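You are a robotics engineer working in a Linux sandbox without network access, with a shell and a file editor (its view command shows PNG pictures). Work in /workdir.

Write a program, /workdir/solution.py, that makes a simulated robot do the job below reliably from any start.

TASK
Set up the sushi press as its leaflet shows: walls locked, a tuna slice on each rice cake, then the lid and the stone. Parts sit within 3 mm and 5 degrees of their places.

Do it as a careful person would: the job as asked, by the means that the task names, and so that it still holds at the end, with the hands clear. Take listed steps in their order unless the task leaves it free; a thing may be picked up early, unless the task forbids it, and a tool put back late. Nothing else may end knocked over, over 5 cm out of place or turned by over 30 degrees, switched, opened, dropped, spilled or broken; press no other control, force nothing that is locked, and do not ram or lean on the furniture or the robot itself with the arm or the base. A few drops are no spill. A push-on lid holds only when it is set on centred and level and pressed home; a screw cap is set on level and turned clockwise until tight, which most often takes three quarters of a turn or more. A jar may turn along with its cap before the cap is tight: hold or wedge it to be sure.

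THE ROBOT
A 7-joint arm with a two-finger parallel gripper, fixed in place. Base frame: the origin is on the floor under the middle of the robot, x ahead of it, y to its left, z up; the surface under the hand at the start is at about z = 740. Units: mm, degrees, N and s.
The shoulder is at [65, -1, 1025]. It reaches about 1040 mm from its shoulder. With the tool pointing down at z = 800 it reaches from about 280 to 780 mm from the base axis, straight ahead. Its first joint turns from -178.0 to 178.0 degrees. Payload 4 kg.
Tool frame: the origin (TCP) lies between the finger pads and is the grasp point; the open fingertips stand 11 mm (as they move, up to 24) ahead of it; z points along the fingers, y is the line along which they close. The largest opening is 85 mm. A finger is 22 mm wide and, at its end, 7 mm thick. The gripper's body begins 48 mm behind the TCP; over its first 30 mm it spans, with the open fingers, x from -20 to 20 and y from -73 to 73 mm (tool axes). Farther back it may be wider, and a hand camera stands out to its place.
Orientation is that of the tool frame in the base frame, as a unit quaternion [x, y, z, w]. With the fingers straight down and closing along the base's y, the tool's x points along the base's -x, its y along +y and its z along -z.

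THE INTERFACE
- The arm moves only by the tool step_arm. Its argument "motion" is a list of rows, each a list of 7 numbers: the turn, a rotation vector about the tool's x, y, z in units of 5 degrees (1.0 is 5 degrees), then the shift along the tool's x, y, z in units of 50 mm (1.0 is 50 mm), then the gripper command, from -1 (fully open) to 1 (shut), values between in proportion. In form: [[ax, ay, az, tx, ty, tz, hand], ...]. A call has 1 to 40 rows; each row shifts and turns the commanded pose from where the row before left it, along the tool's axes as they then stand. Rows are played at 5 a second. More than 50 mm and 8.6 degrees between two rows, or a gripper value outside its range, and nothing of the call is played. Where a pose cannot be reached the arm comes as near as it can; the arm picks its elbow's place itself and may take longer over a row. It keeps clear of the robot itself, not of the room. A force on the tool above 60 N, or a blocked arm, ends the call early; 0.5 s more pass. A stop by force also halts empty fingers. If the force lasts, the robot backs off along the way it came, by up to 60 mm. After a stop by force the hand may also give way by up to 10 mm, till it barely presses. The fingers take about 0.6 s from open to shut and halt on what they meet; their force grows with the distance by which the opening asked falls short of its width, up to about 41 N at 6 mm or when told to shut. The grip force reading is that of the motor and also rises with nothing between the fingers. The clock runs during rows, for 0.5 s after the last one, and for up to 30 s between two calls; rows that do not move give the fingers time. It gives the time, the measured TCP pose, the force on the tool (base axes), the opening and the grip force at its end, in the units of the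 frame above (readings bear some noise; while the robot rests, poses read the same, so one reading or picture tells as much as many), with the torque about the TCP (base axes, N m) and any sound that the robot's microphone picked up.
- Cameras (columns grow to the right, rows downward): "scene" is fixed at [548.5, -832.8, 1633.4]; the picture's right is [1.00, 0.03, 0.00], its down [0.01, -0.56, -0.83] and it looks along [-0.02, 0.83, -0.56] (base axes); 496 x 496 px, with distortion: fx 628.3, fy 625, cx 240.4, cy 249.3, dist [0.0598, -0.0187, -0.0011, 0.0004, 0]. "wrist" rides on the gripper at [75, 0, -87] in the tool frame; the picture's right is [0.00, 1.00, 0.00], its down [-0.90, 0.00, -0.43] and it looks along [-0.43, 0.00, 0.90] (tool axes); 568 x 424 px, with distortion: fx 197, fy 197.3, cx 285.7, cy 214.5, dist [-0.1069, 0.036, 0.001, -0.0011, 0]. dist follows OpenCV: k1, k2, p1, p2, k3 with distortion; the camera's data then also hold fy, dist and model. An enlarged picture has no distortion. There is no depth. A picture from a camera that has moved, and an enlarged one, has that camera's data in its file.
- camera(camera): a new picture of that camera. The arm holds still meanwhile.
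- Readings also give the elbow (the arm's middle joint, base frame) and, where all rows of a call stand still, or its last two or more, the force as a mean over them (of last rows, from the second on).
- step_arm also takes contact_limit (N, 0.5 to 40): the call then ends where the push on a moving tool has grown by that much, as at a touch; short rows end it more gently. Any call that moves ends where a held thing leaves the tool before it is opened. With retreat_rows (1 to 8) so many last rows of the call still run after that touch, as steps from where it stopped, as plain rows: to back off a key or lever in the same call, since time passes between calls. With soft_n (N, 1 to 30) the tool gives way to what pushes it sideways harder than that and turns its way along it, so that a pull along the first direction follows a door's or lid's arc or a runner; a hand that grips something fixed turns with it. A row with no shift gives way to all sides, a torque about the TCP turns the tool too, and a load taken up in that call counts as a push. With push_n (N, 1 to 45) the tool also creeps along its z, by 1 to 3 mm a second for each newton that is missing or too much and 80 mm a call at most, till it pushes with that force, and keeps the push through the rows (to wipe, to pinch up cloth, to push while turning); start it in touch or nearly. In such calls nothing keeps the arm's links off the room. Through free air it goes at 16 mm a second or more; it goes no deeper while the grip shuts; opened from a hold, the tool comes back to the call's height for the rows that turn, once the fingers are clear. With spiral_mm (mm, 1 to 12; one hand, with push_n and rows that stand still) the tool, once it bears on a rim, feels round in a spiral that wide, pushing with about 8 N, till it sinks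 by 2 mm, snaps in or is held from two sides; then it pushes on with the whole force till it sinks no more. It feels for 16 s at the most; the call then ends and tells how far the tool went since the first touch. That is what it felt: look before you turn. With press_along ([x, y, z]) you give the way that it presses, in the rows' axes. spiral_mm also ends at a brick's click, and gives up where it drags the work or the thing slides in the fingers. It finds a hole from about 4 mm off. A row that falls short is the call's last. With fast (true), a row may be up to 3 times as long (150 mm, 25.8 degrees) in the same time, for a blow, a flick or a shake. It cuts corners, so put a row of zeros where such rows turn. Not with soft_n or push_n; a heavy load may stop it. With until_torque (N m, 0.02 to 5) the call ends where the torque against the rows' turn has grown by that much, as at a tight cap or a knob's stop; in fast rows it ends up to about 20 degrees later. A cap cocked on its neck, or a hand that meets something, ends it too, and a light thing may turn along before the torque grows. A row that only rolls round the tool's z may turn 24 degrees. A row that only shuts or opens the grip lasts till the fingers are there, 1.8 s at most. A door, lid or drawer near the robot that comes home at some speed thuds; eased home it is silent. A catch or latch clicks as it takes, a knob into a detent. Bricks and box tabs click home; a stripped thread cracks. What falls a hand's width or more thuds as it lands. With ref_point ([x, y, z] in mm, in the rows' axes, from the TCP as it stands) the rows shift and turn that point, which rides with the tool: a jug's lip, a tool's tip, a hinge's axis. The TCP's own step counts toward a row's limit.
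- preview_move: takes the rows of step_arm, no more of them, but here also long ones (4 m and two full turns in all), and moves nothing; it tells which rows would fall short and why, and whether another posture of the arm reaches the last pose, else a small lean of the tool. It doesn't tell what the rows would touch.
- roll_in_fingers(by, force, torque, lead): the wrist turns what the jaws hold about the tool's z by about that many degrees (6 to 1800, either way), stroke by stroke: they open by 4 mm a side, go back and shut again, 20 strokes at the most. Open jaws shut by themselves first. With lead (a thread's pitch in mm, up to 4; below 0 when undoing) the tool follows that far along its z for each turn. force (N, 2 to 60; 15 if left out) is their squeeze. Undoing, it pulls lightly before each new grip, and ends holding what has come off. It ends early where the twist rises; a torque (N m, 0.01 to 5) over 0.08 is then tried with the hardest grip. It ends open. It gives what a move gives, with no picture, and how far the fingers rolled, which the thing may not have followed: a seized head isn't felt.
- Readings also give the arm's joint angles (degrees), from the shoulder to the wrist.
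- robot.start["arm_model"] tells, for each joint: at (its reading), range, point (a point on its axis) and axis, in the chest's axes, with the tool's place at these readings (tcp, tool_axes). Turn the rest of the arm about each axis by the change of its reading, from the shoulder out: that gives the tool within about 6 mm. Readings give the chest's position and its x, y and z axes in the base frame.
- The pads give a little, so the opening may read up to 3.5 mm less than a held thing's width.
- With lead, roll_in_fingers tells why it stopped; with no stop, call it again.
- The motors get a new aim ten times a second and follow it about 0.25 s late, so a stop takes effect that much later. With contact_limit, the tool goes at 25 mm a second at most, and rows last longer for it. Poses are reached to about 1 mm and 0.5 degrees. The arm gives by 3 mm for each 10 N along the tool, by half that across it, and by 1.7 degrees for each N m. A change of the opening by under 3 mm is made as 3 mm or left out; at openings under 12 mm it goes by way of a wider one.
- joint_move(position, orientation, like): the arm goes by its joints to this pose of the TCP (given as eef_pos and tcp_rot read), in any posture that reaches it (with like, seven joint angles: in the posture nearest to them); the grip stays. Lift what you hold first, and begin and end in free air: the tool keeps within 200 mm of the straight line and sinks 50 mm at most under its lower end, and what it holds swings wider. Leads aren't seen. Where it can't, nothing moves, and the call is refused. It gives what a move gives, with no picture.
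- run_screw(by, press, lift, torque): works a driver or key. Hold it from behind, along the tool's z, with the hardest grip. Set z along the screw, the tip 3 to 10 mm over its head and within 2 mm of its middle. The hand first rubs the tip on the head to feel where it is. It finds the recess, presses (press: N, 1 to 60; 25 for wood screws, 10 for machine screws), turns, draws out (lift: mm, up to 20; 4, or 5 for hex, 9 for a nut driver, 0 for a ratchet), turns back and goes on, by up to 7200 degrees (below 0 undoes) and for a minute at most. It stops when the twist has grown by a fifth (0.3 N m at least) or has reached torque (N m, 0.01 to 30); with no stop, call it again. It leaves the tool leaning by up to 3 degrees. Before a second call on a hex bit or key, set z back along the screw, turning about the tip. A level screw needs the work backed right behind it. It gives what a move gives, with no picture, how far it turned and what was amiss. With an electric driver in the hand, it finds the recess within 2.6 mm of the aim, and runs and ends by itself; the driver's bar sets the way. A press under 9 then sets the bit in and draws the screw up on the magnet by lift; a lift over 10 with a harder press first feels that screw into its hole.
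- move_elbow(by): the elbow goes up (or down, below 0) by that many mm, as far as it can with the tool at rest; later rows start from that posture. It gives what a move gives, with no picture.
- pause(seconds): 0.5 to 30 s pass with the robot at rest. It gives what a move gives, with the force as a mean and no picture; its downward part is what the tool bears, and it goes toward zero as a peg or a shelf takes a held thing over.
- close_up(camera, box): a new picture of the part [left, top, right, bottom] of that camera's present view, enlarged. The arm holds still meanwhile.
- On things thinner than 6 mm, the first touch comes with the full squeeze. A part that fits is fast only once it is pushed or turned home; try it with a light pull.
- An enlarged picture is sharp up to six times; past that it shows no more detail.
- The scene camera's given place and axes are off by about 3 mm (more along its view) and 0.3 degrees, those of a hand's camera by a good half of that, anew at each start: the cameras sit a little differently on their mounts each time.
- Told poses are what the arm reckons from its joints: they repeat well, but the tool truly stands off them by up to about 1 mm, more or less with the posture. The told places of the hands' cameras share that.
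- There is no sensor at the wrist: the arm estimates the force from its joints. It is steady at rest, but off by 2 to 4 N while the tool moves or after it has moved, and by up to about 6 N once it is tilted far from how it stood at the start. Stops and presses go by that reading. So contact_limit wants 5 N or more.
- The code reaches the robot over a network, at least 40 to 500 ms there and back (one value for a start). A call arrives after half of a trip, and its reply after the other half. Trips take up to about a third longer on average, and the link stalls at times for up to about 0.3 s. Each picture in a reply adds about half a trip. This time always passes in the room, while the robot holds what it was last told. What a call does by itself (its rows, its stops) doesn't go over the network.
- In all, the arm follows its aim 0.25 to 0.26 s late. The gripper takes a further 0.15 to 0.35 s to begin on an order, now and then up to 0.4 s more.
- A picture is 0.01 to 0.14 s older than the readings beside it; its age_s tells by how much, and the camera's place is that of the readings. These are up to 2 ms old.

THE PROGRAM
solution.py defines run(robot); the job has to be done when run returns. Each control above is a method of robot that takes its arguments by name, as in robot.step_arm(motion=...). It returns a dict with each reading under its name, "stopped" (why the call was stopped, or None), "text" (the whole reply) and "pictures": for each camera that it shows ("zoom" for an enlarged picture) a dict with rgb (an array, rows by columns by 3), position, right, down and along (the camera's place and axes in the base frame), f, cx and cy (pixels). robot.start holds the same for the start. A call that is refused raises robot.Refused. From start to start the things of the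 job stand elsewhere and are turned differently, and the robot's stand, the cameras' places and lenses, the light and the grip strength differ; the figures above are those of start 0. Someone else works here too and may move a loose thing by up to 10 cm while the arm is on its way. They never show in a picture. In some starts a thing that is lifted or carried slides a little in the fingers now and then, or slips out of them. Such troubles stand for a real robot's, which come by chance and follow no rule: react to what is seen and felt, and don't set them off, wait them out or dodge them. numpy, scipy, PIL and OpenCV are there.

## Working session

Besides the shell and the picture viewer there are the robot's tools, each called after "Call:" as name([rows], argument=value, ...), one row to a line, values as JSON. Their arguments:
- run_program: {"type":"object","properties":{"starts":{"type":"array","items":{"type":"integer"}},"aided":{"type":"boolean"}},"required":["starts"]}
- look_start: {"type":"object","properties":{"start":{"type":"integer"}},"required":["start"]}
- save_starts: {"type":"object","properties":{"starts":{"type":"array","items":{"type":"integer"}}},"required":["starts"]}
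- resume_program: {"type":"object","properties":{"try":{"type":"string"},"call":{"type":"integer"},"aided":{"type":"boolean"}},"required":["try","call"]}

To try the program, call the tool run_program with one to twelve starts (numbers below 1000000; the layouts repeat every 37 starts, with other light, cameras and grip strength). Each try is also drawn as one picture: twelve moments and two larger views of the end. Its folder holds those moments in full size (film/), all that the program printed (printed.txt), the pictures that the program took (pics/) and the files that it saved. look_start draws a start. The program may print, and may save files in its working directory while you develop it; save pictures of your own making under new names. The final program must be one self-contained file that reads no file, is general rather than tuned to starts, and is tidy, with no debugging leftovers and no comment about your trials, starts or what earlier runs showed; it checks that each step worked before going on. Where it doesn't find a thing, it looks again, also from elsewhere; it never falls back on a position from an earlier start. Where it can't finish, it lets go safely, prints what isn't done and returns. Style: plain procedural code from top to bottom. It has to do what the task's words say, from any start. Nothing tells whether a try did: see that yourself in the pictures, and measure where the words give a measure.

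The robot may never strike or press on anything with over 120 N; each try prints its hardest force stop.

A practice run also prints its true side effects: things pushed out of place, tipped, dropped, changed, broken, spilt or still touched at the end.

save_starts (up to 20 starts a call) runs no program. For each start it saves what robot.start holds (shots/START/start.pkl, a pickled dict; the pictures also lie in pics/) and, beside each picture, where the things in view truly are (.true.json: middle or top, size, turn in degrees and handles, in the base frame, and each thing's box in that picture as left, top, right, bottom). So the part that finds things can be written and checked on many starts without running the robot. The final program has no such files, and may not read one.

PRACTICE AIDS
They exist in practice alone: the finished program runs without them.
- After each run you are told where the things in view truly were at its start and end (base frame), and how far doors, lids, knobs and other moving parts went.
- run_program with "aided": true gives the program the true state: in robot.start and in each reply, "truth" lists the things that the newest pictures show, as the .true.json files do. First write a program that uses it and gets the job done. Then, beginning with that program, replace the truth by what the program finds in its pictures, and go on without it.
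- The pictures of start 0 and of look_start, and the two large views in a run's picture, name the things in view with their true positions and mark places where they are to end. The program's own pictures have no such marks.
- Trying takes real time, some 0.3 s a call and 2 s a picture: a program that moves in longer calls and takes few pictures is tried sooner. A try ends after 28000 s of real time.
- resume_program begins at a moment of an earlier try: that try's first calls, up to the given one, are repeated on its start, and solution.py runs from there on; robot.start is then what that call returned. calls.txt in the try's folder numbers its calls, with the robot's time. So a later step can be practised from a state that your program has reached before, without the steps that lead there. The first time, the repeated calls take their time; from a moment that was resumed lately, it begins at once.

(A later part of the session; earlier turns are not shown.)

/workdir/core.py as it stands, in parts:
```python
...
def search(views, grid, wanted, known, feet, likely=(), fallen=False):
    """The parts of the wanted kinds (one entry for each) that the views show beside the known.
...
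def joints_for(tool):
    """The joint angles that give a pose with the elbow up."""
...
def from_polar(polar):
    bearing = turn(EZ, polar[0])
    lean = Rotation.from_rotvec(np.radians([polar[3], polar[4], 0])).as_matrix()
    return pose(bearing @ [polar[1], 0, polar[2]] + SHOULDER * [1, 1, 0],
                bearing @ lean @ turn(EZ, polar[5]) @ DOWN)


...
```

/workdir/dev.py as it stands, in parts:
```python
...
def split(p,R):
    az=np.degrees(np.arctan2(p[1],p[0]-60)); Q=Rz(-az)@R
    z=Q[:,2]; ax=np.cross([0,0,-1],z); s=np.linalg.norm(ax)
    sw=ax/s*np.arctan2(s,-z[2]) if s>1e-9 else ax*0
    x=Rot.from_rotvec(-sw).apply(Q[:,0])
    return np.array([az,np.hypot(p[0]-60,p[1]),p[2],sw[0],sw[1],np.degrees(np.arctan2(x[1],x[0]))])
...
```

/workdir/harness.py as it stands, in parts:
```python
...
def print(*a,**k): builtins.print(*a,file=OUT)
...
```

```bash
cd /workdir && cat src/d_find.py; cat harness.py solution_harness.py solution_chaos.py; cat build.sh lg.sh sm.py
```

```text
# ---------------------------------------------------------------- finding things

CELL, LAYER = 2.5, 4.0  # spacing of the grid in which the evidence is gathered
COLOURS = ("wood", "grey", "rice", "tuna", "table")
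SEEN = 0.58  # the support from which a part counts as being there
RESTS = {"+z": np.eye(3), "-z": turn(EX, 180), "+y": turn(EX, 90), "+x": turn(EY, -90),
         "-x": turn(EY, 90)}  # a part's axes, by the side that is up
LIES = {"base": ["+z"], "long wall": ["+z", "-z", "+y"], "short wall": ["+z", "-z", "+y", "+x"],
        "lid": ["+z", "-z", "+y"], "stone": ["+z", "+x"], "rice cake": ["+z", "+x"],
        "tuna slice": ["+z"]}


def slants(kind):
    """A part's axes for all the ways in which it may lean on something."""
    step = min(22.5, 900 / SHAPES[kind]["half"][0])
    widest = 180 if SHAPES[kind]["colour"] == "wood" else 70
    return [turn(EY, pitch) @ turn(EX, roll) for pitch in (0, step, 2 * step)
            for roll in np.arange(-180, 180, 22.5) if abs(roll) <= widest and (pitch or roll > 0)]


def clear_of_hand(view):
    """A picture that is 1 where neither the hand nor the picture's rim is in the way."""
    rows, columns = view["rgb"].shape[:2]
    clear = np.zeros((rows, columns), np.float32)
    clear[4:-4, 4:-4] = 1
    if view["tool"] is not None:
        for low, high in hand_boxes(view["width"]):
            corners = apply(view["tool"], list(itertools.product(*zip(low - 2, high + 2))))
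            pixels, local = project(view, corners)
            if local[:, 2].min() > 10:
                cv2.fillConvexPoly(clear, cv2.convexHull(pixels.astype(np.int32)), 0)
    return clear


def gather(views, centre, radius, top):
    """Edges and colours that the views show on level planes over a square of the table."""
    size, heights = int(2 * radius / CELL), np.arange(TABLE, top + LAYER, LAYER)
    corner = np.r_[centre[:2] - radius, TABLE]
    sums = np.zeros((len(heights), size, size, 3 + len(COLOURS)), np.float32)
    for view in views:
        back = inverse(camera_of(view))
        lens = np.array([[view["f"], 0, view["centre"][0]], [0, view["f"], view["centre"][1]],
                         [0, 0, 1]]) @ back[:3]
        blur = 0.4 * CELL * view["f"] / (camera_of(view)[2, 3] - TABLE)
        smooth = cv2.GaussianBlur(view["rgb"], (0, 0), blur)
        tones = np.dstack([log_colour(smooth) * np.float32([1.5, 1.5, 1]), clear_of_hand(view)])
        colours = np.dstack([colour_match(view, smooth, name, True) for name in COLOURS])
        for layer, z in zip(sums, heights):
            plane = lens @ [[CELL, 0, corner[0]], [0, CELL, corner[1]], [0, 0, z], [0, 0, 1]]
            flags = cv2.INTER_LINEAR | cv2.WARP_INVERSE_MAP
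            flat = cv2.warpPerspective(tones, plane, (size, size), flags=flags)
            depth = plane[2, 0] * np.arange(size) + plane[2, 1] * np.arange(size)[:, None]
            seen = (cv2.erode(flat[..., 3], None) > 0.99) & (depth + plane[2, 2] > 0)
            dx, dy = (cv2.Sobel(flat, -1, k, 1 - k)[seen][:, :3] / 4 for k in (1, 0))
            energy = (dx ** 2 + dy ** 2).sum(1) + 0.12 ** 2
            layer[seen] += np.c_[np.ones(len(dx)), (dy ** 2 - dx ** 2).sum(1) / energy,
                                 -2 * (dx * dy).sum(1) / energy,
                                 cv2.warpPerspective(colours, plane, (size, size), flags=flags)[seen]]
    count = sums[..., 0] + 0.3
    maps = {name: sums[..., 3 + k] / count for k, name in enumerate(COLOURS)}
    return dict(maps, edges=(sums[..., 1] + 1j * sums[..., 2]) / count, corner=corner)


def cells_of(grid, points):
    """Flat indices of the grid's cells at these points."""
    index = np.rint((points - grid["corner"]) / [CELL, CELL, LAYER]).astype(int)
    return np.ravel_multi_index(np.moveaxis(index, -1, 0)[::-1], grid["edges"].shape, mode="clip")


def unexplained(grid, known):
    """A copy of the grid without the evidence that these parts account for."""
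    free = np.ones(grid["edges"].size, bool)
    for part in known:
        for low, high in SHAPES[part["kind"]]["boxes"]:
            points = np.mgrid[tuple(slice(a - 1, b + 1.1, 1.5) for a, b in zip(low, high))]
            points = apply(part["pose"], points.reshape(3, -1).T)
            free[cells_of(grid, points)] = False
    free = free.reshape(grid["edges"].shape)
    return dict({name: grid[name] * free for name in ("edges", *COLOURS)}, corner=grid["corner"])


def template(kind, rest):
    """What shows from above of a part that lies this way: edge points, their ways, face points."""
    edges, faces = SHAPES[kind]["edges"] @ rest.T, SHAPES[kind]["faces"] @ rest.T
    edges, faces = edges[edges[:, 2:, 2].max(1) > 0.5], faces[faces[:, 1, 2] > 0.5, 0]
    above = SHAPES[kind]["boxes"], pose(axes=rest), EZ * 1e4
    edges = edges[~shaded(*above, edges[:, 0] + 0.4 * (edges[:, 2] + edges[:, 3]))]
    faces = faces[~shaded(*above, faces + 0.4 * EZ)]
    edges, faces = edges[::1 + len(edges) // 140], faces[::1 + len(faces) // 50]
    return edges[:, 0], edges[:, 1, 0] + 1j * edges[:, 1, 1], faces


def likeness(grid, colour, edge_cells, ways, face_cells):
    edges = (grid["edges"].ravel().take(edge_cells, mode="clip") * np.conj(ways ** 2)).real.mean(-1)
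    return edges * grid[colour].ravel().take(face_cells, mode="clip").mean(-1)


def guesses(grid, kind, rest, feet, count):
    """The best level poses for a part that lies this way, with its foot at one of these heights."""
    colour, (edges, ways, faces) = SHAPES[kind]["colour"], template(kind, rest)
    half = abs(rest) @ SHAPES[kind]["half"]
    spots = np.mgrid[:grid["edges"].shape[1]:2, :grid["edges"].shape[1]:2, :1].reshape(3, -1).T
    middle = faces[np.hypot(*faces[:, :2].T).argmin(), 2] * EZ
    found = []
    for foot in feet:
        places = grid["corner"] + CELL * spots + EZ * (foot - TABLE + half[2])
        places = places[grid[colour].ravel()[cells_of(grid, places + middle)] > 0.3]
        if not len(places):
            continue
        origin = np.r_[grid["corner"][:2] + CELL * 60, places[0, 2]]
        starts = (cells_of(grid, places) - cells_of(grid, origin))[:, None]
        for yaw in np.arange(0, 180 if abs(rest[2, 2]) > 0.99 else 360, 300 / half[:2].max()):
            on_edges, on_faces = (cells_of(grid, apply(pose(origin, turn(EZ, yaw)), points))
                                  for points in (edges, faces))
            tinted = grid[colour].ravel().take(starts + on_faces[::5], mode="clip").mean(1)
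            kept = np.nonzero(tinted > 0.3)[0]
            scores = likeness(grid, colour, starts[kept] + on_edges,
                              ways * np.exp(1j * np.radians(yaw)), starts[kept] + on_faces)
            found += [(scores[k], places[kept[k]], yaw) for k in np.argsort(-scores)[:12]]
    best = []
    for _, spot, yaw in sorted(found, key=lambda guess: -guess[0]):
        if all(np.hypot(*(spot - other)[:2]) > 18 or abs(wrapped(2 * (yaw - way))) > 50
               for other, way in best):
            best.append((spot, yaw))
            if len(best) == count:
                break
    return [pose(spot, turn(EZ, yaw)) for spot, yaw in best]


def polished(grid, kind, rest, place):
    """A guess, improved by trying poses around it, tilted ones too. Gives score and pose."""
    edges, ways, faces = template(kind, rest)
    random, width = np.random.default_rng(0), np.array([6.0, 6, 3, 4, 4, 3])
    for _ in range(7):
        changes = random.normal(0, width, (200, 6))
        axes = Rotation.from_rotvec(np.radians(changes[:, :3])).as_matrix() @ place[:3, :3]
        cells = [cells_of(grid, points @ axes.transpose(0, 2, 1) + place[:3, 3]
                          + changes[:, None, 3:]) for points in (edges, faces)]
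        scores = likeness(grid, SHAPES[kind]["colour"], cells[0],
                          ways * (axes[:, 0, :1] + 1j * axes[:, 1, :1]), cells[1])
        best = np.argsort(-scores)[:16]
        place, width = nudged(place, changes[best].mean(0)), 0.4 * width + 0.6 * changes[best].std(0)
    return scores[best].mean(), place @ pose(axes=rest)


def support(part, views, others):
    """How well the views bear a part out, from 0 to 1: by its outline and by its colour."""
    model = SHAPES[part["kind"]]
    hits, tries, colour = np.zeros(3), np.zeros(3), []
    for view in views:
        points, along, weight, index = edges_in(view, part, others)
        if len(points) < 4:
            continue
        gap, strength, _, local = match_edges(view, points, along, model["colour"], 3)
        slack = 0.8 + 0.7 * local[:, 2] / view["f"]
        ways = model["edges"][index, 1]
        hits += (weight * ramp(strength, 0.01, 0.04) * ramp(abs(gap), 1.6 * slack, slack)) @ ways
        tries += weight @ ways
        normals = model["faces"][:, 1] @ part["pose"][:3, :3].T
        points = apply(part["pose"], model["faces"][:, 0]) + 0.4 * normals
        seen, on_top = in_sight(view, part, others, points), normals[:, 2] > 0.5
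        points = points[seen & on_top if (seen & on_top).sum() > 3 else seen]
        if len(points):
            rgb = sample(view["rgb"], project(view, points)[0][None])[0]
            colour += list(colour_match(view, rgb, model["colour"]))
    share = np.sqrt(tries)
    outline = share @ (hits / (tries + 1)) / max(share.sum(), 1)
    return outline * ramp(np.sum(colour) / (len(colour) + 1), 0.1, 0.7)


def overlap(part, other):
    """Whether two parts would take up the same room."""
    for a, b in ((part, other), (other, part)):
        points = apply(inverse(b["pose"]) @ a["pose"], SHAPES[a["kind"]]["faces"][:, 0]
                       - 4 * SHAPES[a["kind"]]["faces"][:, 1])
        if within(SHAPES[b["kind"]]["boxes"], points).mean() > 0.04:
            return True
    return False


def candidates(kind, poses, count, views, known):
    """So many of the best-scored poses, all different, fitted to the views and rated."""
    found, tried = [], []
    for score, place in sorted(poses, key=lambda guess: -guess[0]):
        part = {"kind": kind, "pose": place, "score": score}
        repeated = any(abs((inverse(place) @ other)[:3, 3]).max() < 5
                       and abs(place[:3, 0] @ other[:3, 0]) > 0.99
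                       and place[2, :3] @ other[2, :3] > 0.99 for other in tried)
        if len(tried) < count and not repeated and not any(overlap(part, other) for other in known):
            tried.append(place)
            fit(part, views, known, (5, 3, 2, 1.5))
            found.append(dict(part, support=support(part, views, known)))
    return found


def best_of(found, wanted, known, least):
    """The best-supported parts of the wanted kinds that leave room for each other."""
    chosen, wanted = [], list(wanted)
    for part in sorted(found, key=lambda part: -part["support"] - 0.03 * part["pose"][2, 2]):
        if (part["support"] > least and part["kind"] in wanted
                and not any(overlap(part, other) for other in known + chosen)):
            chosen.append(part)
            wanted.remove(part["kind"])
    return chosen


def search(views, grid, wanted, known, feet, likely=(), fallen=False):
    """The parts of the wanted kinds (one entry for each) that the views show beside the known.

    likely holds kinds and poses that are tried whatever the grid shows. Parts that may have
    fallen are looked for at all slants, unless they are plainly seen lying level.
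    """
    found, grid = [], unexplained(grid, known)
    for kind in sorted(set(wanted)):
        count = wanted.count(kind)
        poses = [polished(grid, kind, RESTS[side], place) for side in LIES[kind]
                 for place in guesses(grid, kind, RESTS[side], feet, 6 + 3 * count)]
        hunches = [(1, place) for name, place in likely if name == kind]
        found += candidates(kind, poses + hunches, 6 + 4 * count + len(hunches), views, known)
        if fallen and len(best_of(found, [kind] * count, known, 0.85)) < count:
            poses = [polished(grid, kind, rest, place) for rest in slants(kind)
                     for place in guesses(grid, kind, rest, feet, 3 + count)]
            found += candidates(kind, poses, 40, views, known)
    return best_of(found, wanted, known, SEEN)
"""dev harness: logs what core does; solution.py = 'from harness import run'"""
import sys,pickle,time,traceback,os; sys.path.insert(0,'/workdir')
import numpy as np,cv2
import core as C
from tools import draw,desc
np.set_printoptions(suppress=True,precision=2,linewidth=200)
LOG=[];N=[0]
OUT=open('log.txt','w',buffering=1)
import builtins
def print(*a,**k): builtins.print(*a,file=OUT)
C.print=lambda *a:(print(*a),builtins.print('[%.0f]'%C.ARM['readings'].get('time',0),str(' '.join(map(str,a)))[:90]))
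def P(*a): print('[%6.1f]'%C.ARM['readings'].get('time',0),*a)
def wrap(name,after=None,before=None):
    f=getattr(C,name)
    def g(*a,**k):
        if before: before(*a,**k)
        t=time.process_time()
        r=f(*a,**k)
        if after: after(r,time.process_time()-t,*a,**k)
        return r
    setattr(C,name,g)
def state(): return dict(parts=[dict(p) for p in C.WORK['parts']],mount=C.MOUNT.copy(),tint=dict(C.TINT))
mv=C.make_view
def make_view(p,t=None,w=None):
    v=mv(p,t,w);v['n']=len(LOG)
    LOG.append(dict(picture={k:x for k,x in p.items()},tool=t,width=w,tag=TAG[0],**state()));VIEWS.append(v);return v
VIEWS=[];TAG=['']
C.make_view=make_view
def overlay(tag,k=1,parts=None):
    for v in VIEWS[-k:]:
        LOG[v['n']]['after']=state()
        cv2.imwrite('o%03d_%s.jpg'%(v['n'],tag),draw(v,parts or C.WORK['parts'])[...,::-1],[1,88])
def rel(p):
    T=C.inverse(C.WORK['base']['pose'])@p['pose']
    return 'rel %s rot %s'%(T[:3,3],C.turn_between(np.eye(4),T) if abs(T[0,0])>.99 and T[0,0]>0 else np.r_[np.degrees(T[2,1]),np.degrees(-T[2,0]),C.heading(T[:,0])])
def sup(p,k=1): return C.support(p,VIEWS[-k:],C.WORK['parts'])
def listing(*a,**k):
    for p in C.WORK['parts']:
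        if 'step' not in p: print('      ',p['kind'],desc(p['pose']),'s%.2f'%p.get('support',0))
    P('missing',C.missing())
def tag(n): return lambda *a,**k:TAG.__setitem__(0,n)
wrap('survey',listing,tag('survey'))
wrap('look_near',lambda r,t,c:(P('look_near',c,'cpu %.0f'%t),listing(),overlay('near',4)),tag('near'))
wrap('calibrate',lambda r,t,e:P('mount',C.MOUNT,'base',desc(C.WORK['base']['pose'])),tag('calib'))
wrap('inspect',lambda r,t,p:(P('inspect',p['kind'],r,desc(p['pose']),'s%.2f'%sup(p,2)),overlay('inspect',2)),tag('inspect'))
def plan_after(r,t,p,g):
    if 'of' not in p:
        P('plan',r and r['in_press'],'cpu %.1f'%t,r and 'cost %.1f width %g open %g release %g lift %.1f grip %s from %s to %s'%(r['cost'],r['width'],r['opening'],r['release'],r['lift'],r['grip'][:3,3],C.to_polar(p['pose']@r['grip']).round(),C.to_polar(r['goal']@r['grip']).round()))
wrap('plan',plan_after,lambda p,g:pickle.dump((C.WORK,p,g),open('plan%03d.pkl'%len(LOG),'wb')))
CUR=[None]
def closing(k,w,q):
    p=CUR[0];v=VIEWS[-1];P('  hover',desc(p['pose']),'s%.2f'%sup(p),near(p),'joints',np.round(C.ARM['readings']['joint angles']));overlay('hover')
wrap('close_on',None,closing)
wrap('pick',None,lambda p,*a:(tag('hover')(),CUR.__setitem__(0,p)))
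wrap('put',None,tag('put'))
wrap('still_held',lambda r,t:P('STILL',r))
wrap('nudge',None,lambda p:P('NUDGE',rel(p)))
wrap('set_opening',lambda r,t,w:P('  opening',w,'->',r,C.ARM['readings']['finger_force']))
wrap('feel_to',lambda r,t,g,f:P('  feel short %.2f'%r,'side',(g[:3,3]-C.tool_pose()[:3,3]),'F',C.ARM['readings']['wrist_force'],C.ARM['readings']['stopped'] or ''))
G=[None]
def grip_after(r,t,v):
    p=C.WORK['held'];d=C.inverse(p['grip'])@G[0]
    P('  in hand',r,'s%.2f'%sup(p),near(p),'slid(tool)',C.inverse(p['grip'])[:3,3]-C.inverse(G[0])[:3,3],C.turn_between(C.inverse(G[0]),C.inverse(p['grip'])),'w',C.ARM['readings']['gripper_width'],'f',C.ARM['readings']['finger_force'],'joints',np.round(C.ARM['readings']['joint angles']));overlay('put')
wrap('measure_grip',grip_after,lambda v:G.__setitem__(0,C.WORK['held']['grip']))
wrap('measure_press',lambda r,t,v:P('  press',r,desc(C.WORK['base']['pose']),'s%.2f'%sup(C.WORK['base'],len(v))))
wrap('sits_right',lambda r,t,p,s:(P('SITS',s,p['kind'],r,rel(p),'s%.2f'%sup(p),near(p)),overlay('sits')),tag('sits'))
wrap('play',lambda r,t,path,**k:r and not k and P('  STOP',r,C.tool_pose()[:3,3]))
wrap('go_by_joints',lambda r,t,g:P('BYJOINTS',C.to_polar(g).round(),np.round(C.ARM['readings']['joint angles']),C.ARM['readings']['stopped']),lambda g:P('  from',np.round(C.ARM['readings']['joint angles'])))
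wrap('falls_short',lambda r,t,p:r and P('  falls short',C.to_polar(p[-1]).round()))
wrap('close_on',lambda r,t,k,w,m:k in C.FOOD and P('  GRIP',k[:4],'%.1f %.1f %.1f'%(C.ARM['opening'],C.ARM['readings']['gripper_width'],C.ARM['readings']['finger_force'])))
LIMIT=[14]
def limit(c):
    LIMIT[0]-=1
    if LIMIT[0]<0: raise C.GiveUp('harness limit')
wrap('look_near',None,limit)
CHAOS=dict(p=0,kinds=None,left=0)
import random
_follow=C.follow
def follow(path):
    h=C.WORK['held']
    if h and len(path)>8 and TAG[0]=='put' and sys._getframe(1).f_code.co_name=='travel' and CHAOS['left']>0 and (not CHAOS['kinds'] or h['kind'] in CHAOS['kinds']) and not CHAOS.get('done')==len(C.open_steps()):
        B=C.inverse(C.WORK['base']['pose'])
        ks=[k for k,t in enumerate(path) if (abs((B@t@C.inverse(h['grip']))[:2,3])<[110,65]).all()]
        ks=ks[:max(2,len(ks)*2//3)] if random.random()<CHAOS.get('press',.6) else list(range(2,min(len(path),10)))
        if ks and random.random()<CHAOS['p']:
            k=random.choice(ks);CHAOS['left']-=1;CHAOS['done']=len(C.open_steps())
            _follow(path[:k+1]);P('CHAOS drop',h['kind'],(B@C.tool_pose()@C.inverse(h['grip']))[:3,3])
            w=C.ARM['opening'];so(C.ARM['readings']['gripper_width']+8);so(w)
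            raise C.Slip('the held thing left the tool')
    return _follow(path)
C.follow=follow;so=C.set_opening
TRUTH=[None]
def truths(kind):
    from tools import KIND
    T=TRUTH[0] or []
    if isinstance(T,dict): T=T['things']
    return [(t['centre'],t['yaw'],t['tilt']) for t in T if KIND.get(t['name'])==kind]
def near(p):
    T=truths(p['kind'])
    if not T: return ''
    c,y,t=min(T,key=lambda t:np.linalg.norm(np.array(t[0])-p['pose'][:3,3]))
    return 'TRUE-fit %s yaw %g tilt %g'%((np.array(c)-p['pose'][:3,3]).round(1),y,t)
class Spy:
    def __init__(s,r): s.r=r
    def __getattr__(s,n):
        f=getattr(s.r,n)
        if n!='close_up': return f
        def g(**k):
            r=f(**k);TRUTH[0]=r.get('truth');return r
        return g
def run(robot):
    robot=Spy(robot)
    t=time.time()
    try: C.run(robot)
    except BaseException: traceback.print_exc(file=sys.stdout)
    P('end; open',C.open_steps());P('end; real %.0f s cpu %.0f s, pictures %d'%(time.time()-t,time.process_time(),len(LOG)))
    pickle.dump(LOG,open('log.pkl','wb'));pickle.dump(C.WORK,open('work.pkl','wb'))
import sys; sys.path.insert(0,'/workdir')
from harness import run
import sys; sys.path.insert(0,'/workdir')
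import harness
from harness import run
harness.CHAOS.update(p=.55,left=7,kinds=None);harness.LIMIT[0]=26
#!/bin/bash
cd /workdir; cat src/[a-z]_*.py > core.py
#!/bin/bash
# lg.sh run-prefix [grep-pattern] [width]   (an exact folder name selects only that run)
D=$(ls -d /workdir/runs/$1 2>/dev/null || ls -d /workdir/runs/$1*)
for d in $D; do echo "== $(basename $d)"; grep -v '^       ' $d/log.txt | grep -E "${2:-.}" | sed 's/  */ /g; s/stopped in row/stop/; s/the force on the tool changed.*/force/; s/; the commanded pose.*//; s/joints.*//' | cut -c1-${3:-170}; done | head -${N:-60}
"""sm.py RUNPREFIX: one-line-per-start summary of harness logs"""
import glob,sys,re,numpy as np
for d in sorted(glob.glob('/workdir/runs/%s*'%sys.argv[1])):
    out=[];rows=open(d+'/log.txt').read().splitlines()
    for l in rows:
        m=re.search(r'SITS (\d+) .* (True|False) rel \[(.*?)\] rot \[(.*?)\] s(\S+)',l)
        if m:
            k=int(m[1]);p=np.array(m[3].split(),float);r=np.array(m[4].split(),float)
            g=[(0,32,28),(0,-32,28),(81,0,28),(-81,0,28),(0,0,22),(50,0,22),(-50,0,22),(0,0,37.5),(50,0,37.5),(-50,0,37.5),(0,0,60),(0,0,81.5)][k]
            r[2]=(r[2]+45)%90-45
            out.append('%d:%.1f/%.0f%s'%(k,np.linalg.norm(p-g),np.linalg.norm(r),'' if m[2]=='True' else '!'))
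        elif re.match('Trying|Stopped|Not done|The ',l): out.append('<'+re.sub('Trying again: |the |stopped in |; .*','',l)[:42]+'>')
        elif 'BYJOINTS' in l: out.append('J')
        elif re.search(r'opening 4[2-4][.0-9]* -> ',l) and float(l.split()[-1])>7: out.append('KICK%s'%l.split()[-1])
        elif 'NUDGE' in l: out.append('NUDGE')
        elif 'STILL True' in l: out.append('held')
        elif 'CHAOS' in l: out.append('DROP')
        elif 'plan False' in l: out.append('via')
        elif 'end; real' in l: out.append(l.split('end;')[1])
    print(d.split('/')[-1],' '.join(out))
```

```bash
cd /workdir; ls runs | tail -30; ls runs/028_start23 | head -20; cat sheet.py
```

```text
024_start23
024_start31
024_start7
025_start23
026_start11
026_start19
026_start23
026_start25
026_start34
026_start9
027_start19
027_start23
027_start4
027_start5
027_start6
027_start8
028_start10
028_start12
028_start13
028_start14
028_start23
028_start59
029_start15
029_start16
029_start17
029_start18
029_start20
029_start21
030_start23
030_start7
calls.txt
film
film.png
log.pkl
log.txt
o020_inspect.jpg
o021_inspect.jpg
o022_hover.jpg
o023_near.jpg
o024_near.jpg
o025_near.jpg
o026_near.jpg
o027_inspect.jpg
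o028_inspect.jpg
o030_near.jpg
o031_near.jpg
o032_near.jpg
o033_near.jpg
o034_inspect.jpg
o035_inspect.jpg
"""sheet.py run i j k ... : log pictures with the model drawn as it stood afterwards"""
from tools import *
L=loadlog(sys.argv[1]);a=sys.argv[2:]
if not a: print(' '.join('%d:%s'%(i,e['tag']) for i,e in enumerate(L) if e['tag'] not in('survey','calib','near')));sys.exit()
ims=[]
for k in a:
    i=int(k.rstrip('r'));e=L[i];v=logview(e)
    im=draw(v,[] if k[-1]=='r' else e.get('after',e)['parts']);cv2.putText(im,'%d %s'%(i,e['tag']),(5,22),0,.7,(255,255,0),2);ims.append(im)
sheet(ims,3 if len(ims)>4 else 2,400)
```

View /workdir/start0/pics/000_scene.png

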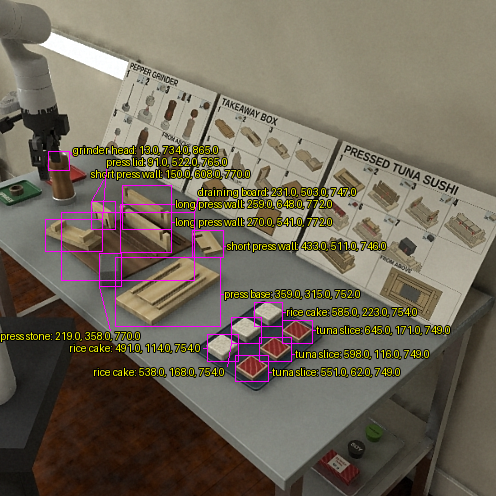

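```bash
cd /workdir && grep -n "CHAOS" runs/029_start21/log.txt; awk '/CHAOS/{c++} c>=1' runs/029_start21/log.txt | grep -v "^       \(rice\|tuna\|lid\|stone\|base\)" | sed 's/  */ /g; s/joints.*//' | cut -c1-170 | grep -v "opening\|feel short\|in hand\|press True" | sed -n 1,70p
```

```text
21:[  88.2] CHAOS drop long wall [22.98 61.18 90.53]
78:[ 194.8] CHAOS drop long wall [ 58.17 105.64 117.77]
134:[ 339.4] CHAOS drop short wall [79.06 17.03 93.93]
[ 88.2] CHAOS drop long wall [22.98 61.18 90.53]
[ 90.8] STILL False
Trying again: the held thing left the tool
[ 90.8] STILL False
[ 100.8] look_near [525.07 -28.8 842.81] cpu 4
 long wall [477.71 185.6 773.18] yaw 81.14 tilt 1.72 s0.91
 short wall [423.73 132.91 773.03] yaw 81.23 tilt 0.36 s0.91
 short wall [441.76 252.18 773.93] yaw 80.99 tilt 1.12 s0.89
 long wall [523.13 50.06 752.02] yaw -161.47 tilt 75.24 s0.85
[ 100.8] missing []
[ 108.8] inspect long wall True [476.96 184.93 774.1 ] yaw 81.44 tilt 0.01 s0.97
[ 108.8] plan True cpu 0.0 cost 2.4 width 12 open 30 release 24 lift 0.0 grip [-0. 0. 26.5] from [ 24. 456. 801. 0. 0. 58.] to [ -8. 461. 806. 0. 0. 31.]
[ 115.8] hover [476.61 184.91 774.08] yaw 81.40 tilt 0.01 s0.92 TRUE-fit [ 0.4 0.1 -2.1] yaw -99 tilt 0 
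[ 129.2] SITS 0 long wall True rel [-0.74 31.6 27.99] rot [ 0.17 0.16 -0. ] s0.96 TRUE-fit [-0.2 0.1 -0. ] yaw -158 tilt 0
[ 132.6] inspect long wall True [522.55 50.72 751.4 ] yaw -161.39 tilt 75.70 s0.97
[ 132.6] plan False cpu 2.8 cost 39.9 width 48 open 56 release 60 lift 0.0 grip [-13.06 22.63 0. ] from [ 6. 479. 773. 6. 32. 17.] to [ 9. 580. 855. 22. -56. 21.]
Trying again: the long wall isn't where it was
[ 146.2] look_near [522.68 50.87 751.42] cpu 49
 short wall [423.73 132.91 773.03] yaw 81.23 tilt 0.36 s0.91
 short wall [441.76 252.18 773.93] yaw 80.99 tilt 1.12 s0.89
 long wall [482.97 -0.53 745.57] yaw -165.34 tilt 88.74 s0.84
[ 146.2] missing []
[ 179.5] inspect long wall True [482.5 -0.98 747.28] yaw -165.34 tilt 90.00 s0.87
[ 179.5] plan False cpu 1.8 cost 37.3 width 48 open 66 release 60 lift 0.0 grip [47.22 19.26 0. ] from [ -2. 377. 767. -11. 36. 17.] to [ 9. 583. 795. 19. -49. 21.]
[ 189.6] hover [483.8 -0.73 747.13] yaw -165.43 tilt 90.00 s0.94 TRUE-fit [-1.8 -0.3 -1.1] yaw -165 tilt 90 
[ 194.8] CHAOS drop long wall [ 58.17 105.64 117.77]
[ 197.1] STILL False
Trying again: the held thing left the tool
[ 197.1] STILL False
[ 207.4] look_near [542.53 24.54 870.04] cpu 4
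 short wall [423.73 132.91 773.03] yaw 81.23 tilt 0.36 s0.91
 short wall [441.76 252.18 773.93] yaw 80.99 tilt 1.12 s0.89
 long wall [549.56 15.87 746.66] yaw -168.83 tilt 89.57 s0.87
[ 207.4] missing []
[ 213.8] inspect long wall True [549.02 16.07 747.67] yaw -168.83 tilt 90.00 s0.90
[ 213.8] plan False cpu 1.7 cost 48.4 width 48 open 53 release 60 lift 0.0 grip [-71.89 17.13 0. ] from [ 3. 560. 765. -4. 30. 8.] to [ 9. 585. 914. 21. -56. 21.]
[ 221.9] hover [550.42 16.31 747.42] yaw -168.80 tilt 90.00 s0.97 TRUE-fit [-1.4 -0.3 -1.4] yaw -169 tilt 90 
[ 247.3] from [ 38. 29. 59. 64. 155. -100. -160.]
[ 263.2] BYJOINTS [ 13. 520. 1133. 0. -0. -0.] [12. 30. 0. 51. 0. 99. 0.] None
[ 264.9] inspect long wall True [652.1 99.94 843.18] yaw -165.08 tilt 90.00 s0.94
[ 264.9] plan False cpu 0.2 cost 13.8 width 12 open 30 release 24 lift 0.0 grip [-7.1 0. 27.1] from [ 12. 591. 850. -43. -14. 108.] to [ 10. 594. 791. -8. -44. -10.]
[ 276.1] hover [651.45 100.04 843.14] yaw -151.79 tilt 90.00 s0.74 TRUE-fit [ 0.6 -0. -1.1] yaw -150 tilt 90 
[ 299.1] inspect long wall True [653.21 101.48 763.84] yaw 0.11 tilt 0.01 s0.98
[ 299.1] plan True cpu 0.0 cost 2.4 width 12 open 30 release 24 lift 0.0 grip [-0. 0. 26.5] from [ 10. 602. 790. 0. 0. -10.] to [-15. 496. 806. 0. 0. 37.]
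[ 306.3] hover [653.27 101.5 763.87] yaw 0.14 tilt 0.01 s0.96 TRUE-fit [-0.3 0.5 0.1] yaw 0 tilt 0 
[ 319.4] SITS 1 long wall True rel [ 0.55 -31.98 28.2 ] rot [ 0.09 0.31 -0.12] s0.96 TRUE-fit [-0.2 -0.2 -0.2] yaw 22 tilt 0
[ 323.6] inspect short wall True [423.35 132.29 773.81] yaw 81.49 tilt 0.00 s0.94
[ 323.6] plan True cpu 0.4 cost 2.5 width 12 open 30 release 24 lift 0.0 grip [-0. 0. 26.5] from [ 20. 387. 800. 0. 0. 61.] to [ -7. 546. 806. 0. 0. -60.]
[ 331.2] hover [423.07 132.82 773.79] yaw 81.42 tilt 0.00 s0.95 TRUE-fit [-0.1 -0.8 -1.8] yaw -99 tilt 0 
[ 339.4] CHAOS drop short wall [79.06 17.03 93.93]
[ 342.1] STILL False
Trying again: the held thing left the tool
[ 342.1] STILL False
[ 352.0] look_near [593.79 -50.22 846.29] cpu 15
 short wall [441.76 252.18 773.93] yaw 80.99 tilt 1.12 s0.89
[ 352.0] missing ['short wall']
[ 374.9] look_near [527.05 -96.06 751.94] cpu 13
 short wall [441.76 252.18 773.93] yaw 80.99 tilt 1.12 s0.89
[ 374.9] missing ['short wall']
 short wall [441.76 252.18 773.93] yaw 80.99 tilt 1.12 s0.89
 short wall [ 752.04 -434.36 768.84] yaw 89.20 tilt 177.34 s0.64
[ 415.1] missing []
[ 424.0] inspect short wall True [441.44 251.04 773.61] yaw 81.56 tilt 0.00 s0.94
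[ 424.0] plan True cpu 0.0 cost 2.5 width 12 open 30 release 24 lift 0.0 grip [-0. 0. 26.5] from [ 33. 457. 800. 0. 0. 48.] to [ -7. 545. 807. 0. 0. -61.]
[ 429.8] hover [441.31 251.25 773.59] yaw 81.40 tilt 0.00 s0.95 TRUE-fit [-0.3 -0.2 -1.6] yaw -99 tilt 0 
[ 438.7] press False [526.73 -96.04 752.01] yaw 22.53 tilt 0.01 s0.29
[ 448.1] press False [526.73 -96.04 752.01] yaw 22.53 tilt 0.01 s0.26
[ 448.1] look_near [526.73 -96.04 752.01] cpu 2
 short wall [601.96 -64.51 844.08] yaw -67.51 tilt 0.70 s0.89
 short wall [ 752.04 -434.36 768.84] yaw 89.20 tilt 177.34 s0.64
```

```bash
cd /workdir && grep -n -B14 -A8 "doesn't get to its pose" runs/029_start18/log.txt | grep -v "^[0-9]*-       " | sed 's/  */ /g' | cut -c1-260
```

```text
149-[ 367.3] in hand True s0.70 TRUE-fit [ 0.2 0. -0.3] yaw 56 tilt 90 slid(tool) [0.23 0.06 0.19] [-0.24 0.12 -0.15] w 44.5 f 1.1 joints [ 22. 39. -6. 98. 6. 44. -64.]
150-[ 371.5] feel short -0.04 side [ 0.41 -0.47 -0.14] F [1.7, 0.3, 0.6] 
151-[ 372.8] opening 59.0 -> 59.2 0.0
152-[ 380.4] inspect rice cake True [491.27 208.68 764.44] yaw 144.84 tilt 90.00 s0.95
153-[ 380.4] plan False cpu 7.8 cost 16.5 width 47 open 65 release 59 lift 0.0 grip [20.11 0. 20.11] from [ 24. 489. 785. 38. 24. -58.] to [ 24. 462. 770. 26. -37. 36.]
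154-[ 394.6] feel short 0.07 side [-0.2 -0.52 -0.23] F [2.2, 0.3, 0.8] 
155-[ 394.6] hover [491.69 208.6 764.37] yaw 70.67 tilt 90.00 s0.92 TRUE-fit [-0.7 1.4 -1.4] yaw 56 tilt 90 joints [ 4. 66. -6. 62. -23. 88. -34.]
156-[ 395.9] opening 48.2 -> 48.4 0.1
157-[ 396.9] opening 44.0 -> 44.8 1.8
158-[ 400.2] GRIP rice 44.0 44.8 1.6
159-[ 407.7] in hand True s0.61 TRUE-fit [ 0.5 1.1 -5. ] yaw 150 tilt 167 slid(tool) [-9.52 -0. -1.91] [ -0.07 -17.98 0.09] w 44.8 f 0.4 joints [-36. 62. -52. 131. -7. -18. 79.]
160-[ 407.7] STILL True
161-[ 410.9] in hand True s0.69 TRUE-fit [ 0.8 2.1 -2.3] yaw 149 tilt 163 slid(tool) [-7.78 0.02 0.5 ] [ -0.25 -18.62 0.24] w 44.8 f 1.1 joints [-51. 86. -57. 133. 13. -23. 86.]
162-[ 412.7] in hand True s0.56 TRUE-fit [ 2.5 3.9 -1. ] yaw 150 tilt 159 slid(tool) [-6.91 0.02 -5.97] [ -0.17 -17.63 -0.02] w 44.8 f 1.2 joints [-67. 112. -61. 126. 32. -6. 92.]
163:Trying again: the arm doesn't get to its pose
164-[ 417.9] in hand False s0.22 TRUE-fit [-1.5 -1.8 -5.4] yaw 151 tilt 149 slid(tool) [0. 0. 0.] [0. 0. 0.] w 44.8 f 1.3 joints [-73. 124. -56. 115. -35. 19. 171.]
165-[ 417.9] STILL False
166-[ 420.0] STOP stopped in row 5: the arm was blocked (hand on something outside); the commanded pose is now the measured one [486.9 185.9 778.2]
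167-Trying again: stopped in row 5: the arm was blocked (hand on something outside); the commanded pose is now the measured one
168-[ 420.0] in hand False s0.41 TRUE-fit [-2.1 3.2 -4.8] yaw 149 tilt 180 slid(tool) [0. 0. 0.] [0. 0. 0.] w 44.5 f 0.2 joints [-75. 127. -61. 121. -33. 2. 166.]
169-[ 420.0] STILL False
170-[ 420.0] falls short [ 27. 457. 795. -50. -85. -30.]
171-[ 423.9] from [-61. 105. -99. 139. -35. -24. 130.]
```

```bash
cd /workdir && python3 - <<'E'
import glob,re,numpy as np,core as C
np.set_printoptions(suppress=True,linewidth=200)
for d in sorted(glob.glob('runs/02[2-9]*/log.txt')):
    L=open(d).read().splitlines()
    for i,l in enumerate(L):
        m=re.search(r'plan False.*width (\d+).*from \[(.*?)\] to \[(.*?)\]',l)
        if m:
            js=[]
            for l2 in L[i+1:i+16]:
                if 'plan' in l2: break
                mm=re.search(r'in hand.*joints \[(.*?)\]',l2)
                if mm: js.append(np.array(mm[1].split(),float).astype(int))
            if js:
                to=np.array(m[3].split(),float);T=C.from_polar(to)
                print(d[5:-8],m[1],to[1:].astype(int),'nom',C.joints_for(T)[[3,4,5]].astype(int),'got',js[-1])
E
```

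```text
022_start0 48 [631 805  -7 -52  -7] nom [117 -15 -39] got [  81   62   62  118 -140   42  102]
022_start0 12 [637 791  -6 -45  -7] nom [112 -18 -26] got [ 37  46  -6 112 -25 -25  19]
022_start22 48 [412 877 -50 -15 -73] nom [112  56  64] got [ 111   48   49  114   26   44 -120]
022_start22 12 [416 791 -43 -14 -72] nom [114  62  51] got [ 106   56   51  116    8   29 -105]
024_start23 48 [504 795 -13 -51 -14] nom [139 -24 -61] got [  71   70   66  141 -158   56  104]
024_start23 48 [505 860 -11 -44 -14] nom [134 -32 -33] got [-18  48 -63 132 -60 -64  53]
024_start7 48 [588 803  25 -54  25] nom [121  44 -56] got [-83  75 -61 121  -4 -30  76]
024_start7 12 [596 791  -5 -45  -6] nom [120 -13 -32] got [ -3  46  26 121  13 -29 -31]
026_start19 47 [491 805  43  30 -56] nom [ 51 -29 101] got [-24  69  -3  53 -28 101 -33]
026_start23 48 [510 812 -42 -42 -45] nom [120 -79 -57] got [  88   73   65  122   14    0 -102]
026_start23 48 [505 840 -11 -44 -14] nom [135 -29 -36] got [ 52  36  38 135   4 -27 -33]
026_start23 12 [516 791 -11 -44 -14] nom [133 -24 -43] got [ 56  50  45 134  14 -36 -50]
026_start34 48 [506 795  25 -46  28] nom [131  49 -53] got [-55  62 -50 131  10 -29  57]
026_start34 12 [655 790  25 -46  28] nom [104  60 -38] got [-14  67 -52 104 -11 -12  73]
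026_start9 48 [498 800  33 -50  33] nom [131  58 -62] got [-30  63 -40 131  43 -35  34]
026_start9 12 [500 791   2 -45   2] nom [137   4 -47] got [  5  47 -30 137 -17 -47  29]
027_start23 48 [518 815 -51 -13 -76] nom [92 58 65] got [  69   61   45   93   17   48 -112]
027_start23 48 [521 849 -43 -12 -75] nom [93 52 61] got [  57   48   30   94   30   51 -116]
027_start23 48 [521 849 -43 -12 -75] nom [93 52 61] got [  58   49   32   94   28   50 -115]
027_start23 48 [521 849 -43 -12 -75] nom [93 52 61] got [  58   49   31   93   29   51 -116]
027_start23 48 [518 838 -51 -13 -76] nom [92 57 67] got [  68   57   42   93   24   50 -116]
027_start23 48 [521 849 -43 -12 -75] nom [93 52 61] got [  60   49   33   93   28   52 -115]
027_start23 48 [518 916 -58 -14 -76] nom [89 58 77] got [  68   51   39   91   34   62 -120]
027_start23 12 [524 788 -14 -58 -14] nom [137 -23 -74] got [ 24  56  -4 138 -25 -74  -4]
028_start14 48 [476 763   0   0 -57] nom [100   0  35] got [ 21  42  11 100 -12  39 -47]
028_start14 48 [482 840  43  14 108] nom [ 74 -33  83] got [-29  63 -44  73  -1  77 118]
028_start14 12 [479 790 -50 -15 -73] nom [101  61  60] got [ 79  71  62 104  -8  37 -92]
028_start59 48 [412 895 -58 -17 -74] nom [111  58  71] got [ 111   49   46  112   34   51 -128]
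028_start59 12 [429 791 -29 -35 -40] nom [135 -67 -45] got [108  57  58 137  13 -13 -87]
029_start16 47 [475 798  14  -6  66] nom [105 -26  35] got [-18  50 -52 104  38  41  41]
029_start16 47 [462 770  27 -36  37] nom [131  61 -45] got [   1   46    3  132 -116   46  175]
029_start17 48 [465 791  51  31 121] nom [ 56 -32 101] got [-10  82 -51  56   6  96 125]
029_start17 12 [524 791  -1 -45  -1] nom [133  -2 -43] got [ 31  42  -2 134  -3 -40   2]
029_start18 47 [479 801   0   0 -60] nom [98  0 41] got [ 22  39  -6  98   6  44 -64]
029_start18 47 [462 770  26 -37  36] nom [132  58 -45] got [-75 127 -61 121 -33   2 166]
029_start18 50 [471 843  41 -18  66] nom [109 -61  53] got [-39  57 -58 108   1  32  88]
029_start20 48 [669 833  28 -44  33] nom [ 99  76 -37] got [-19  62 -52  98   8   0  54]
029_start20 12 [674 791  24 -38  33] nom [ 94 -95  30] got [-10  60 -41  94 -15   4  71]
029_start20 12 [724 790   0   0   5] nom [16  0 86] got [ 28  76  21  17 -20  88   8]
029_start20 47 [667 770  -2  -7 -13] nom [62  2 51] got [32 48  5 71 -6 55 12]
029_start20 47 [680 769   0   0 -44] nom [44  0 68] got [ 47  66  11  44 -10  71 -39]
029_start21 48 [585 914  21 -56  21] nom [125  45 -45] got [-45  49 -57 124   3 -25  46]
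029_start21 12 [594 791  -8 -44 -10] nom [119 -22 -31] got [ 45  51  43 121  26 -31 -56]
```

```bash
cd /workdir && awk '/438.7/{c++} c>=1' runs/029_start21/log.txt | grep -v "^       \(rice\|tuna\|lid\|stone\)" | sed 's/  */ /g; s/joints.*//' | cut -c1-150 | grep -v "opening\|feel short\|missing" | sed -n 1,42p; ls runs/029_start21/*.jpg | sed 's/.*\///' | tr '\n' ' ' | cut -c1-1500
```

```text
[ 438.7] in hand True s0.90 TRUE-fit [ 0. 0.5 -1.1] yaw 112 tilt 1 slid(tool) [-0.1 -0.09 0.2 ] [ 0.01 -0.19 -0.07] w 12.0 f 35.6 
[ 438.7] press False [526.73 -96.04 752.01] yaw 22.53 tilt 0.01 s0.29
[ 448.1] press False [526.73 -96.04 752.01] yaw 22.53 tilt 0.01 s0.26
[ 448.1] look_near [526.73 -96.04 752.01] cpu 2
 base [ 524.12 -117.32 751.16] yaw 13.56 tilt 0.24 s0.93
 short wall [601.96 -64.51 844.08] yaw -67.51 tilt 0.70 s0.89
 short wall [ 752.04 -434.36 768.84] yaw 89.20 tilt 177.34 s0.64
[ 452.4] in hand True s0.90 TRUE-fit [-0.1 0.9 -0.9] yaw 104 tilt 0 slid(tool) [ 0.09 -0.04 0.26] [-0.04 -0.22 -0.01] w 12.0 f 36.0 
[ 452.4] press True [ 523.74 -118.57 752.18] yaw 13.23 tilt 0.01 s0.92
[ 460.0] in hand True s0.88 TRUE-fit [ 0.2 0.4 -1.1] yaw 103 tilt 0 slid(tool) [-0.03 0.1 0.15] [ 0.02 -0.13 0.06] w 12.0 f 35.8 
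[ 460.0] press True [ 523.78 -118.81 752.12] yaw 13.05 tilt 0.01 s0.89
[ 469.1] press True [ 523.62 -118.65 752.06] yaw 13.59 tilt 0.00 s0.89
[ 469.1] SITS 2 short wall True rel [81.84 -0.38 28.19] rot [ 0.07 0.12 -90.45] s0.93 TRUE-fit [-0.3 -0.2 -0.3] yaw 103 tilt 0
[ 472.8] inspect short wall True [ 750.28 -433.33 772.4 ] yaw 90.22 tilt 174.94 s0.65
[ 472.8] plan False cpu 0.5 cost 31.1 width 12 open 30 release 24 lift 0.0 grip [ 13.1 0. -27.1] from [-31. 806. 799. -36. -27. 120.] to [ 14. 595. 80
Trying again: the short wall isn't where it was
[ 489.8] look_near [ 750.57 -433.24 772.42] cpu 12
 base [ 523.62 -118.65 752.06] yaw 13.59 tilt 0.00 s0.93
 short wall [ 761.79 -249.28 811.11] yaw 82.92 tilt 42.11 s0.77
[ 505.5] inspect short wall False [ 762.8 -249.78 805.13] yaw 82.62 tilt 0.53 s0.24
Trying again: the short wall isn't where it was
[ 514.4] look_near [ 762.8 -249.78 805.13] cpu 12
 base [ 523.62 -118.65 752.06] yaw 13.59 tilt 0.00 s0.93
 short wall [ 770.63 -451.3 790.9 ] yaw 89.79 tilt 29.50 s0.69
[ 529.0] inspect short wall True [ 772.41 -453.1 787.37] yaw 90.35 tilt 24.77 s0.59
[ 529.0] plan None cpu 0.2 None
Trying again: there is no way to take the short wall
[ 536.4] look_near [ 772.41 -453.1 787.37] cpu 9
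 base [ 523.62 -118.65 752.06] yaw 13.59 tilt 0.00 s0.93
 short wall [ 783.05 -438.74 791.28] yaw 89.75 tilt 7.57 s0.73
[ 549.1] inspect short wall True [ 785.73 -436.8 792.62] yaw 89.47 tilt 16.38 s0.72
[ 549.1] plan True cpu 0.0 cost 4.2 width 12 open 30 release 24 lift 0.0 grip [ 7.64 0. 28.51] from [-31. 836. 820. -6. -22. -62.] to [-19. 405. 809. 
Trying again: the short wall isn't where it was
[ 560.5] look_near [ 785.1 -437.06 792.44] cpu 10
 base [ 523.62 -118.65 752.06] yaw 13.59 tilt 0.00 s0.93
 short wall [ 765.38 -241.91 791.98] yaw -120.56 tilt 93.12 s0.83
[ 574.3] inspect short wall False [ 766.97 -241.34 787.65] yaw -112.62 tilt 85.32 s0.49
Trying again: the short wall isn't where it was
[ 582.5] look_near [ 766.97 -241.34 787.65] cpu 12
 base [ 523.62 -118.65 752.06] yaw 13.59 tilt 0.00 s0.93
 short wall [ 767.92 -444.47 803.38] yaw -89.38 tilt 149.08 s0.78
[ 597.1] inspect short wall False [ 768.67 -444.36 801.21] yaw -89.11 tilt 27.30 s0.49
o020_inspect.jpg o021_inspect.jpg o022_hover.jpg o023_near.jpg o024_near.jpg o025_near.jpg o026_near.jpg o027_inspect.jpg o028_inspect.jpg o029_hover.jpg o030_put.jpg o031_sits.jpg o032_inspect.jpg o033_inspect.jpg o035_near.jpg o036_near.jpg o037_near.jpg o038_near.jpg o039_inspect.jpg o040_inspect.jpg o041_hover.jpg o042_near.jpg o043_near.jpg o044_near.jpg o045_near.jpg o046_inspect.jpg o047_inspect.jpg o048_hover.jpg o049_put.jpg o050_inspect.jpg o051_inspect.jpg o052_hover.jpg o053_put.jpg o054_inspect.jpg o055_inspect.jpg o056_hover.jpg o057_put.jpg o058_sits.jpg o059_inspect.jpg o060_inspect.jpg o061_hover.jpg o062_near.jpg o063_near.jpg o064_near.jpg o065_near.jpg o066_near.jpg o067_near.jpg o068_near.jpg o069_near.jpg o082_inspect.jpg o083_inspect.jpg o084_hover.jpg o085_put.jpg o086_near.jpg o087_near.jpg o088_near.jpg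 o089_near.jpg o090_put.jpg o091_put.jpg o092_sits.jpg o093_inspect.jpg o094_inspect.jpg o096_near.jpg o097_near.jpg o098_near.jpg o099_near.jpg o100_inspect.jpg o101_inspect.jpg o102_near.jpg o103_near.jpg o104_near.jpg o105_near.jpg o106_inspect.jpg o107_inspect.jpg o108_near.jpg o109_near.jpg o110_near.jpg o111_near.jpg o112_inspect.jpg o113_inspect.jpg o115_near.jpg o116_near.jpg o117_near.jpg o118_near.jpg o119_inspect.jpg o120_inspect.jpg o121_near.jpg o122_near.jpg o123_near.jpg o124_near.jpg o125_inspect.jpg o126_inspect.jpg o127_near.jpg o128_near.jpg o129_near.jpg o130_near.jpg o131_inspect.jpg o132_inspect.jpg o133_near.jpg o134_near.jpg o13
```

```bash
cd /workdir && export OMP_NUM_THREADS=1 OPENBLAS_NUM_THREADS=1 && python3 sheet.py 029_start21 63 65 67 69 88 97 && cat t10.py
```

```text
"""t10.py run first-index... : redo look_near's search offline from logged views"""
from tools import *
import time
def redo(run,i,L,show=True):
    views=[logview(e) for e in L[i:i+4]];e=L[i+3]
    known=[p for p in e['parts'] if 'doubted' not in p]
    C.WORK['parts']=known;C.WORK['base']=[p for p in known if p['kind']=='base'][0]
    centre=[p for p in e['parts'] if 'doubted' in p]
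    centre=centre[0]['pose'][:3,3] if centre else C.WORK['base']['pose'][:3,3]
    t=time.time();grid=gather(views,centre,240,TABLE+120);n=len(known);want=missing()
    take_stock(views,grid,TABLE + np.array([1, 7, 16, 24, 34, 44, 54, 64]),True)
    print(run,i,want,'%.0fs'%(time.time()-t),'missing',missing())
    new=[p for p in C.WORK['parts'] if not any(p is q for q in known)]
    for p in new: print('   ',p['kind'],desc(p['pose']),'s%.2f score %.2f'%(p['support'],p['score']))
    return views,new
if __name__=='__main__':
    run=sys.argv[1];L=loadlog(run);ims=[]
    idx=[int(a) for a in sys.argv[2:]] or [i for i,e in enumerate(L) if e['tag']=='near'][::4]
    for i in idx:
        views,new=redo(run,i,L)
        ims+=[draw(v,C.WORK['parts']) for v in views[1:3]]
    sheet(ims[:12],4,300)
```

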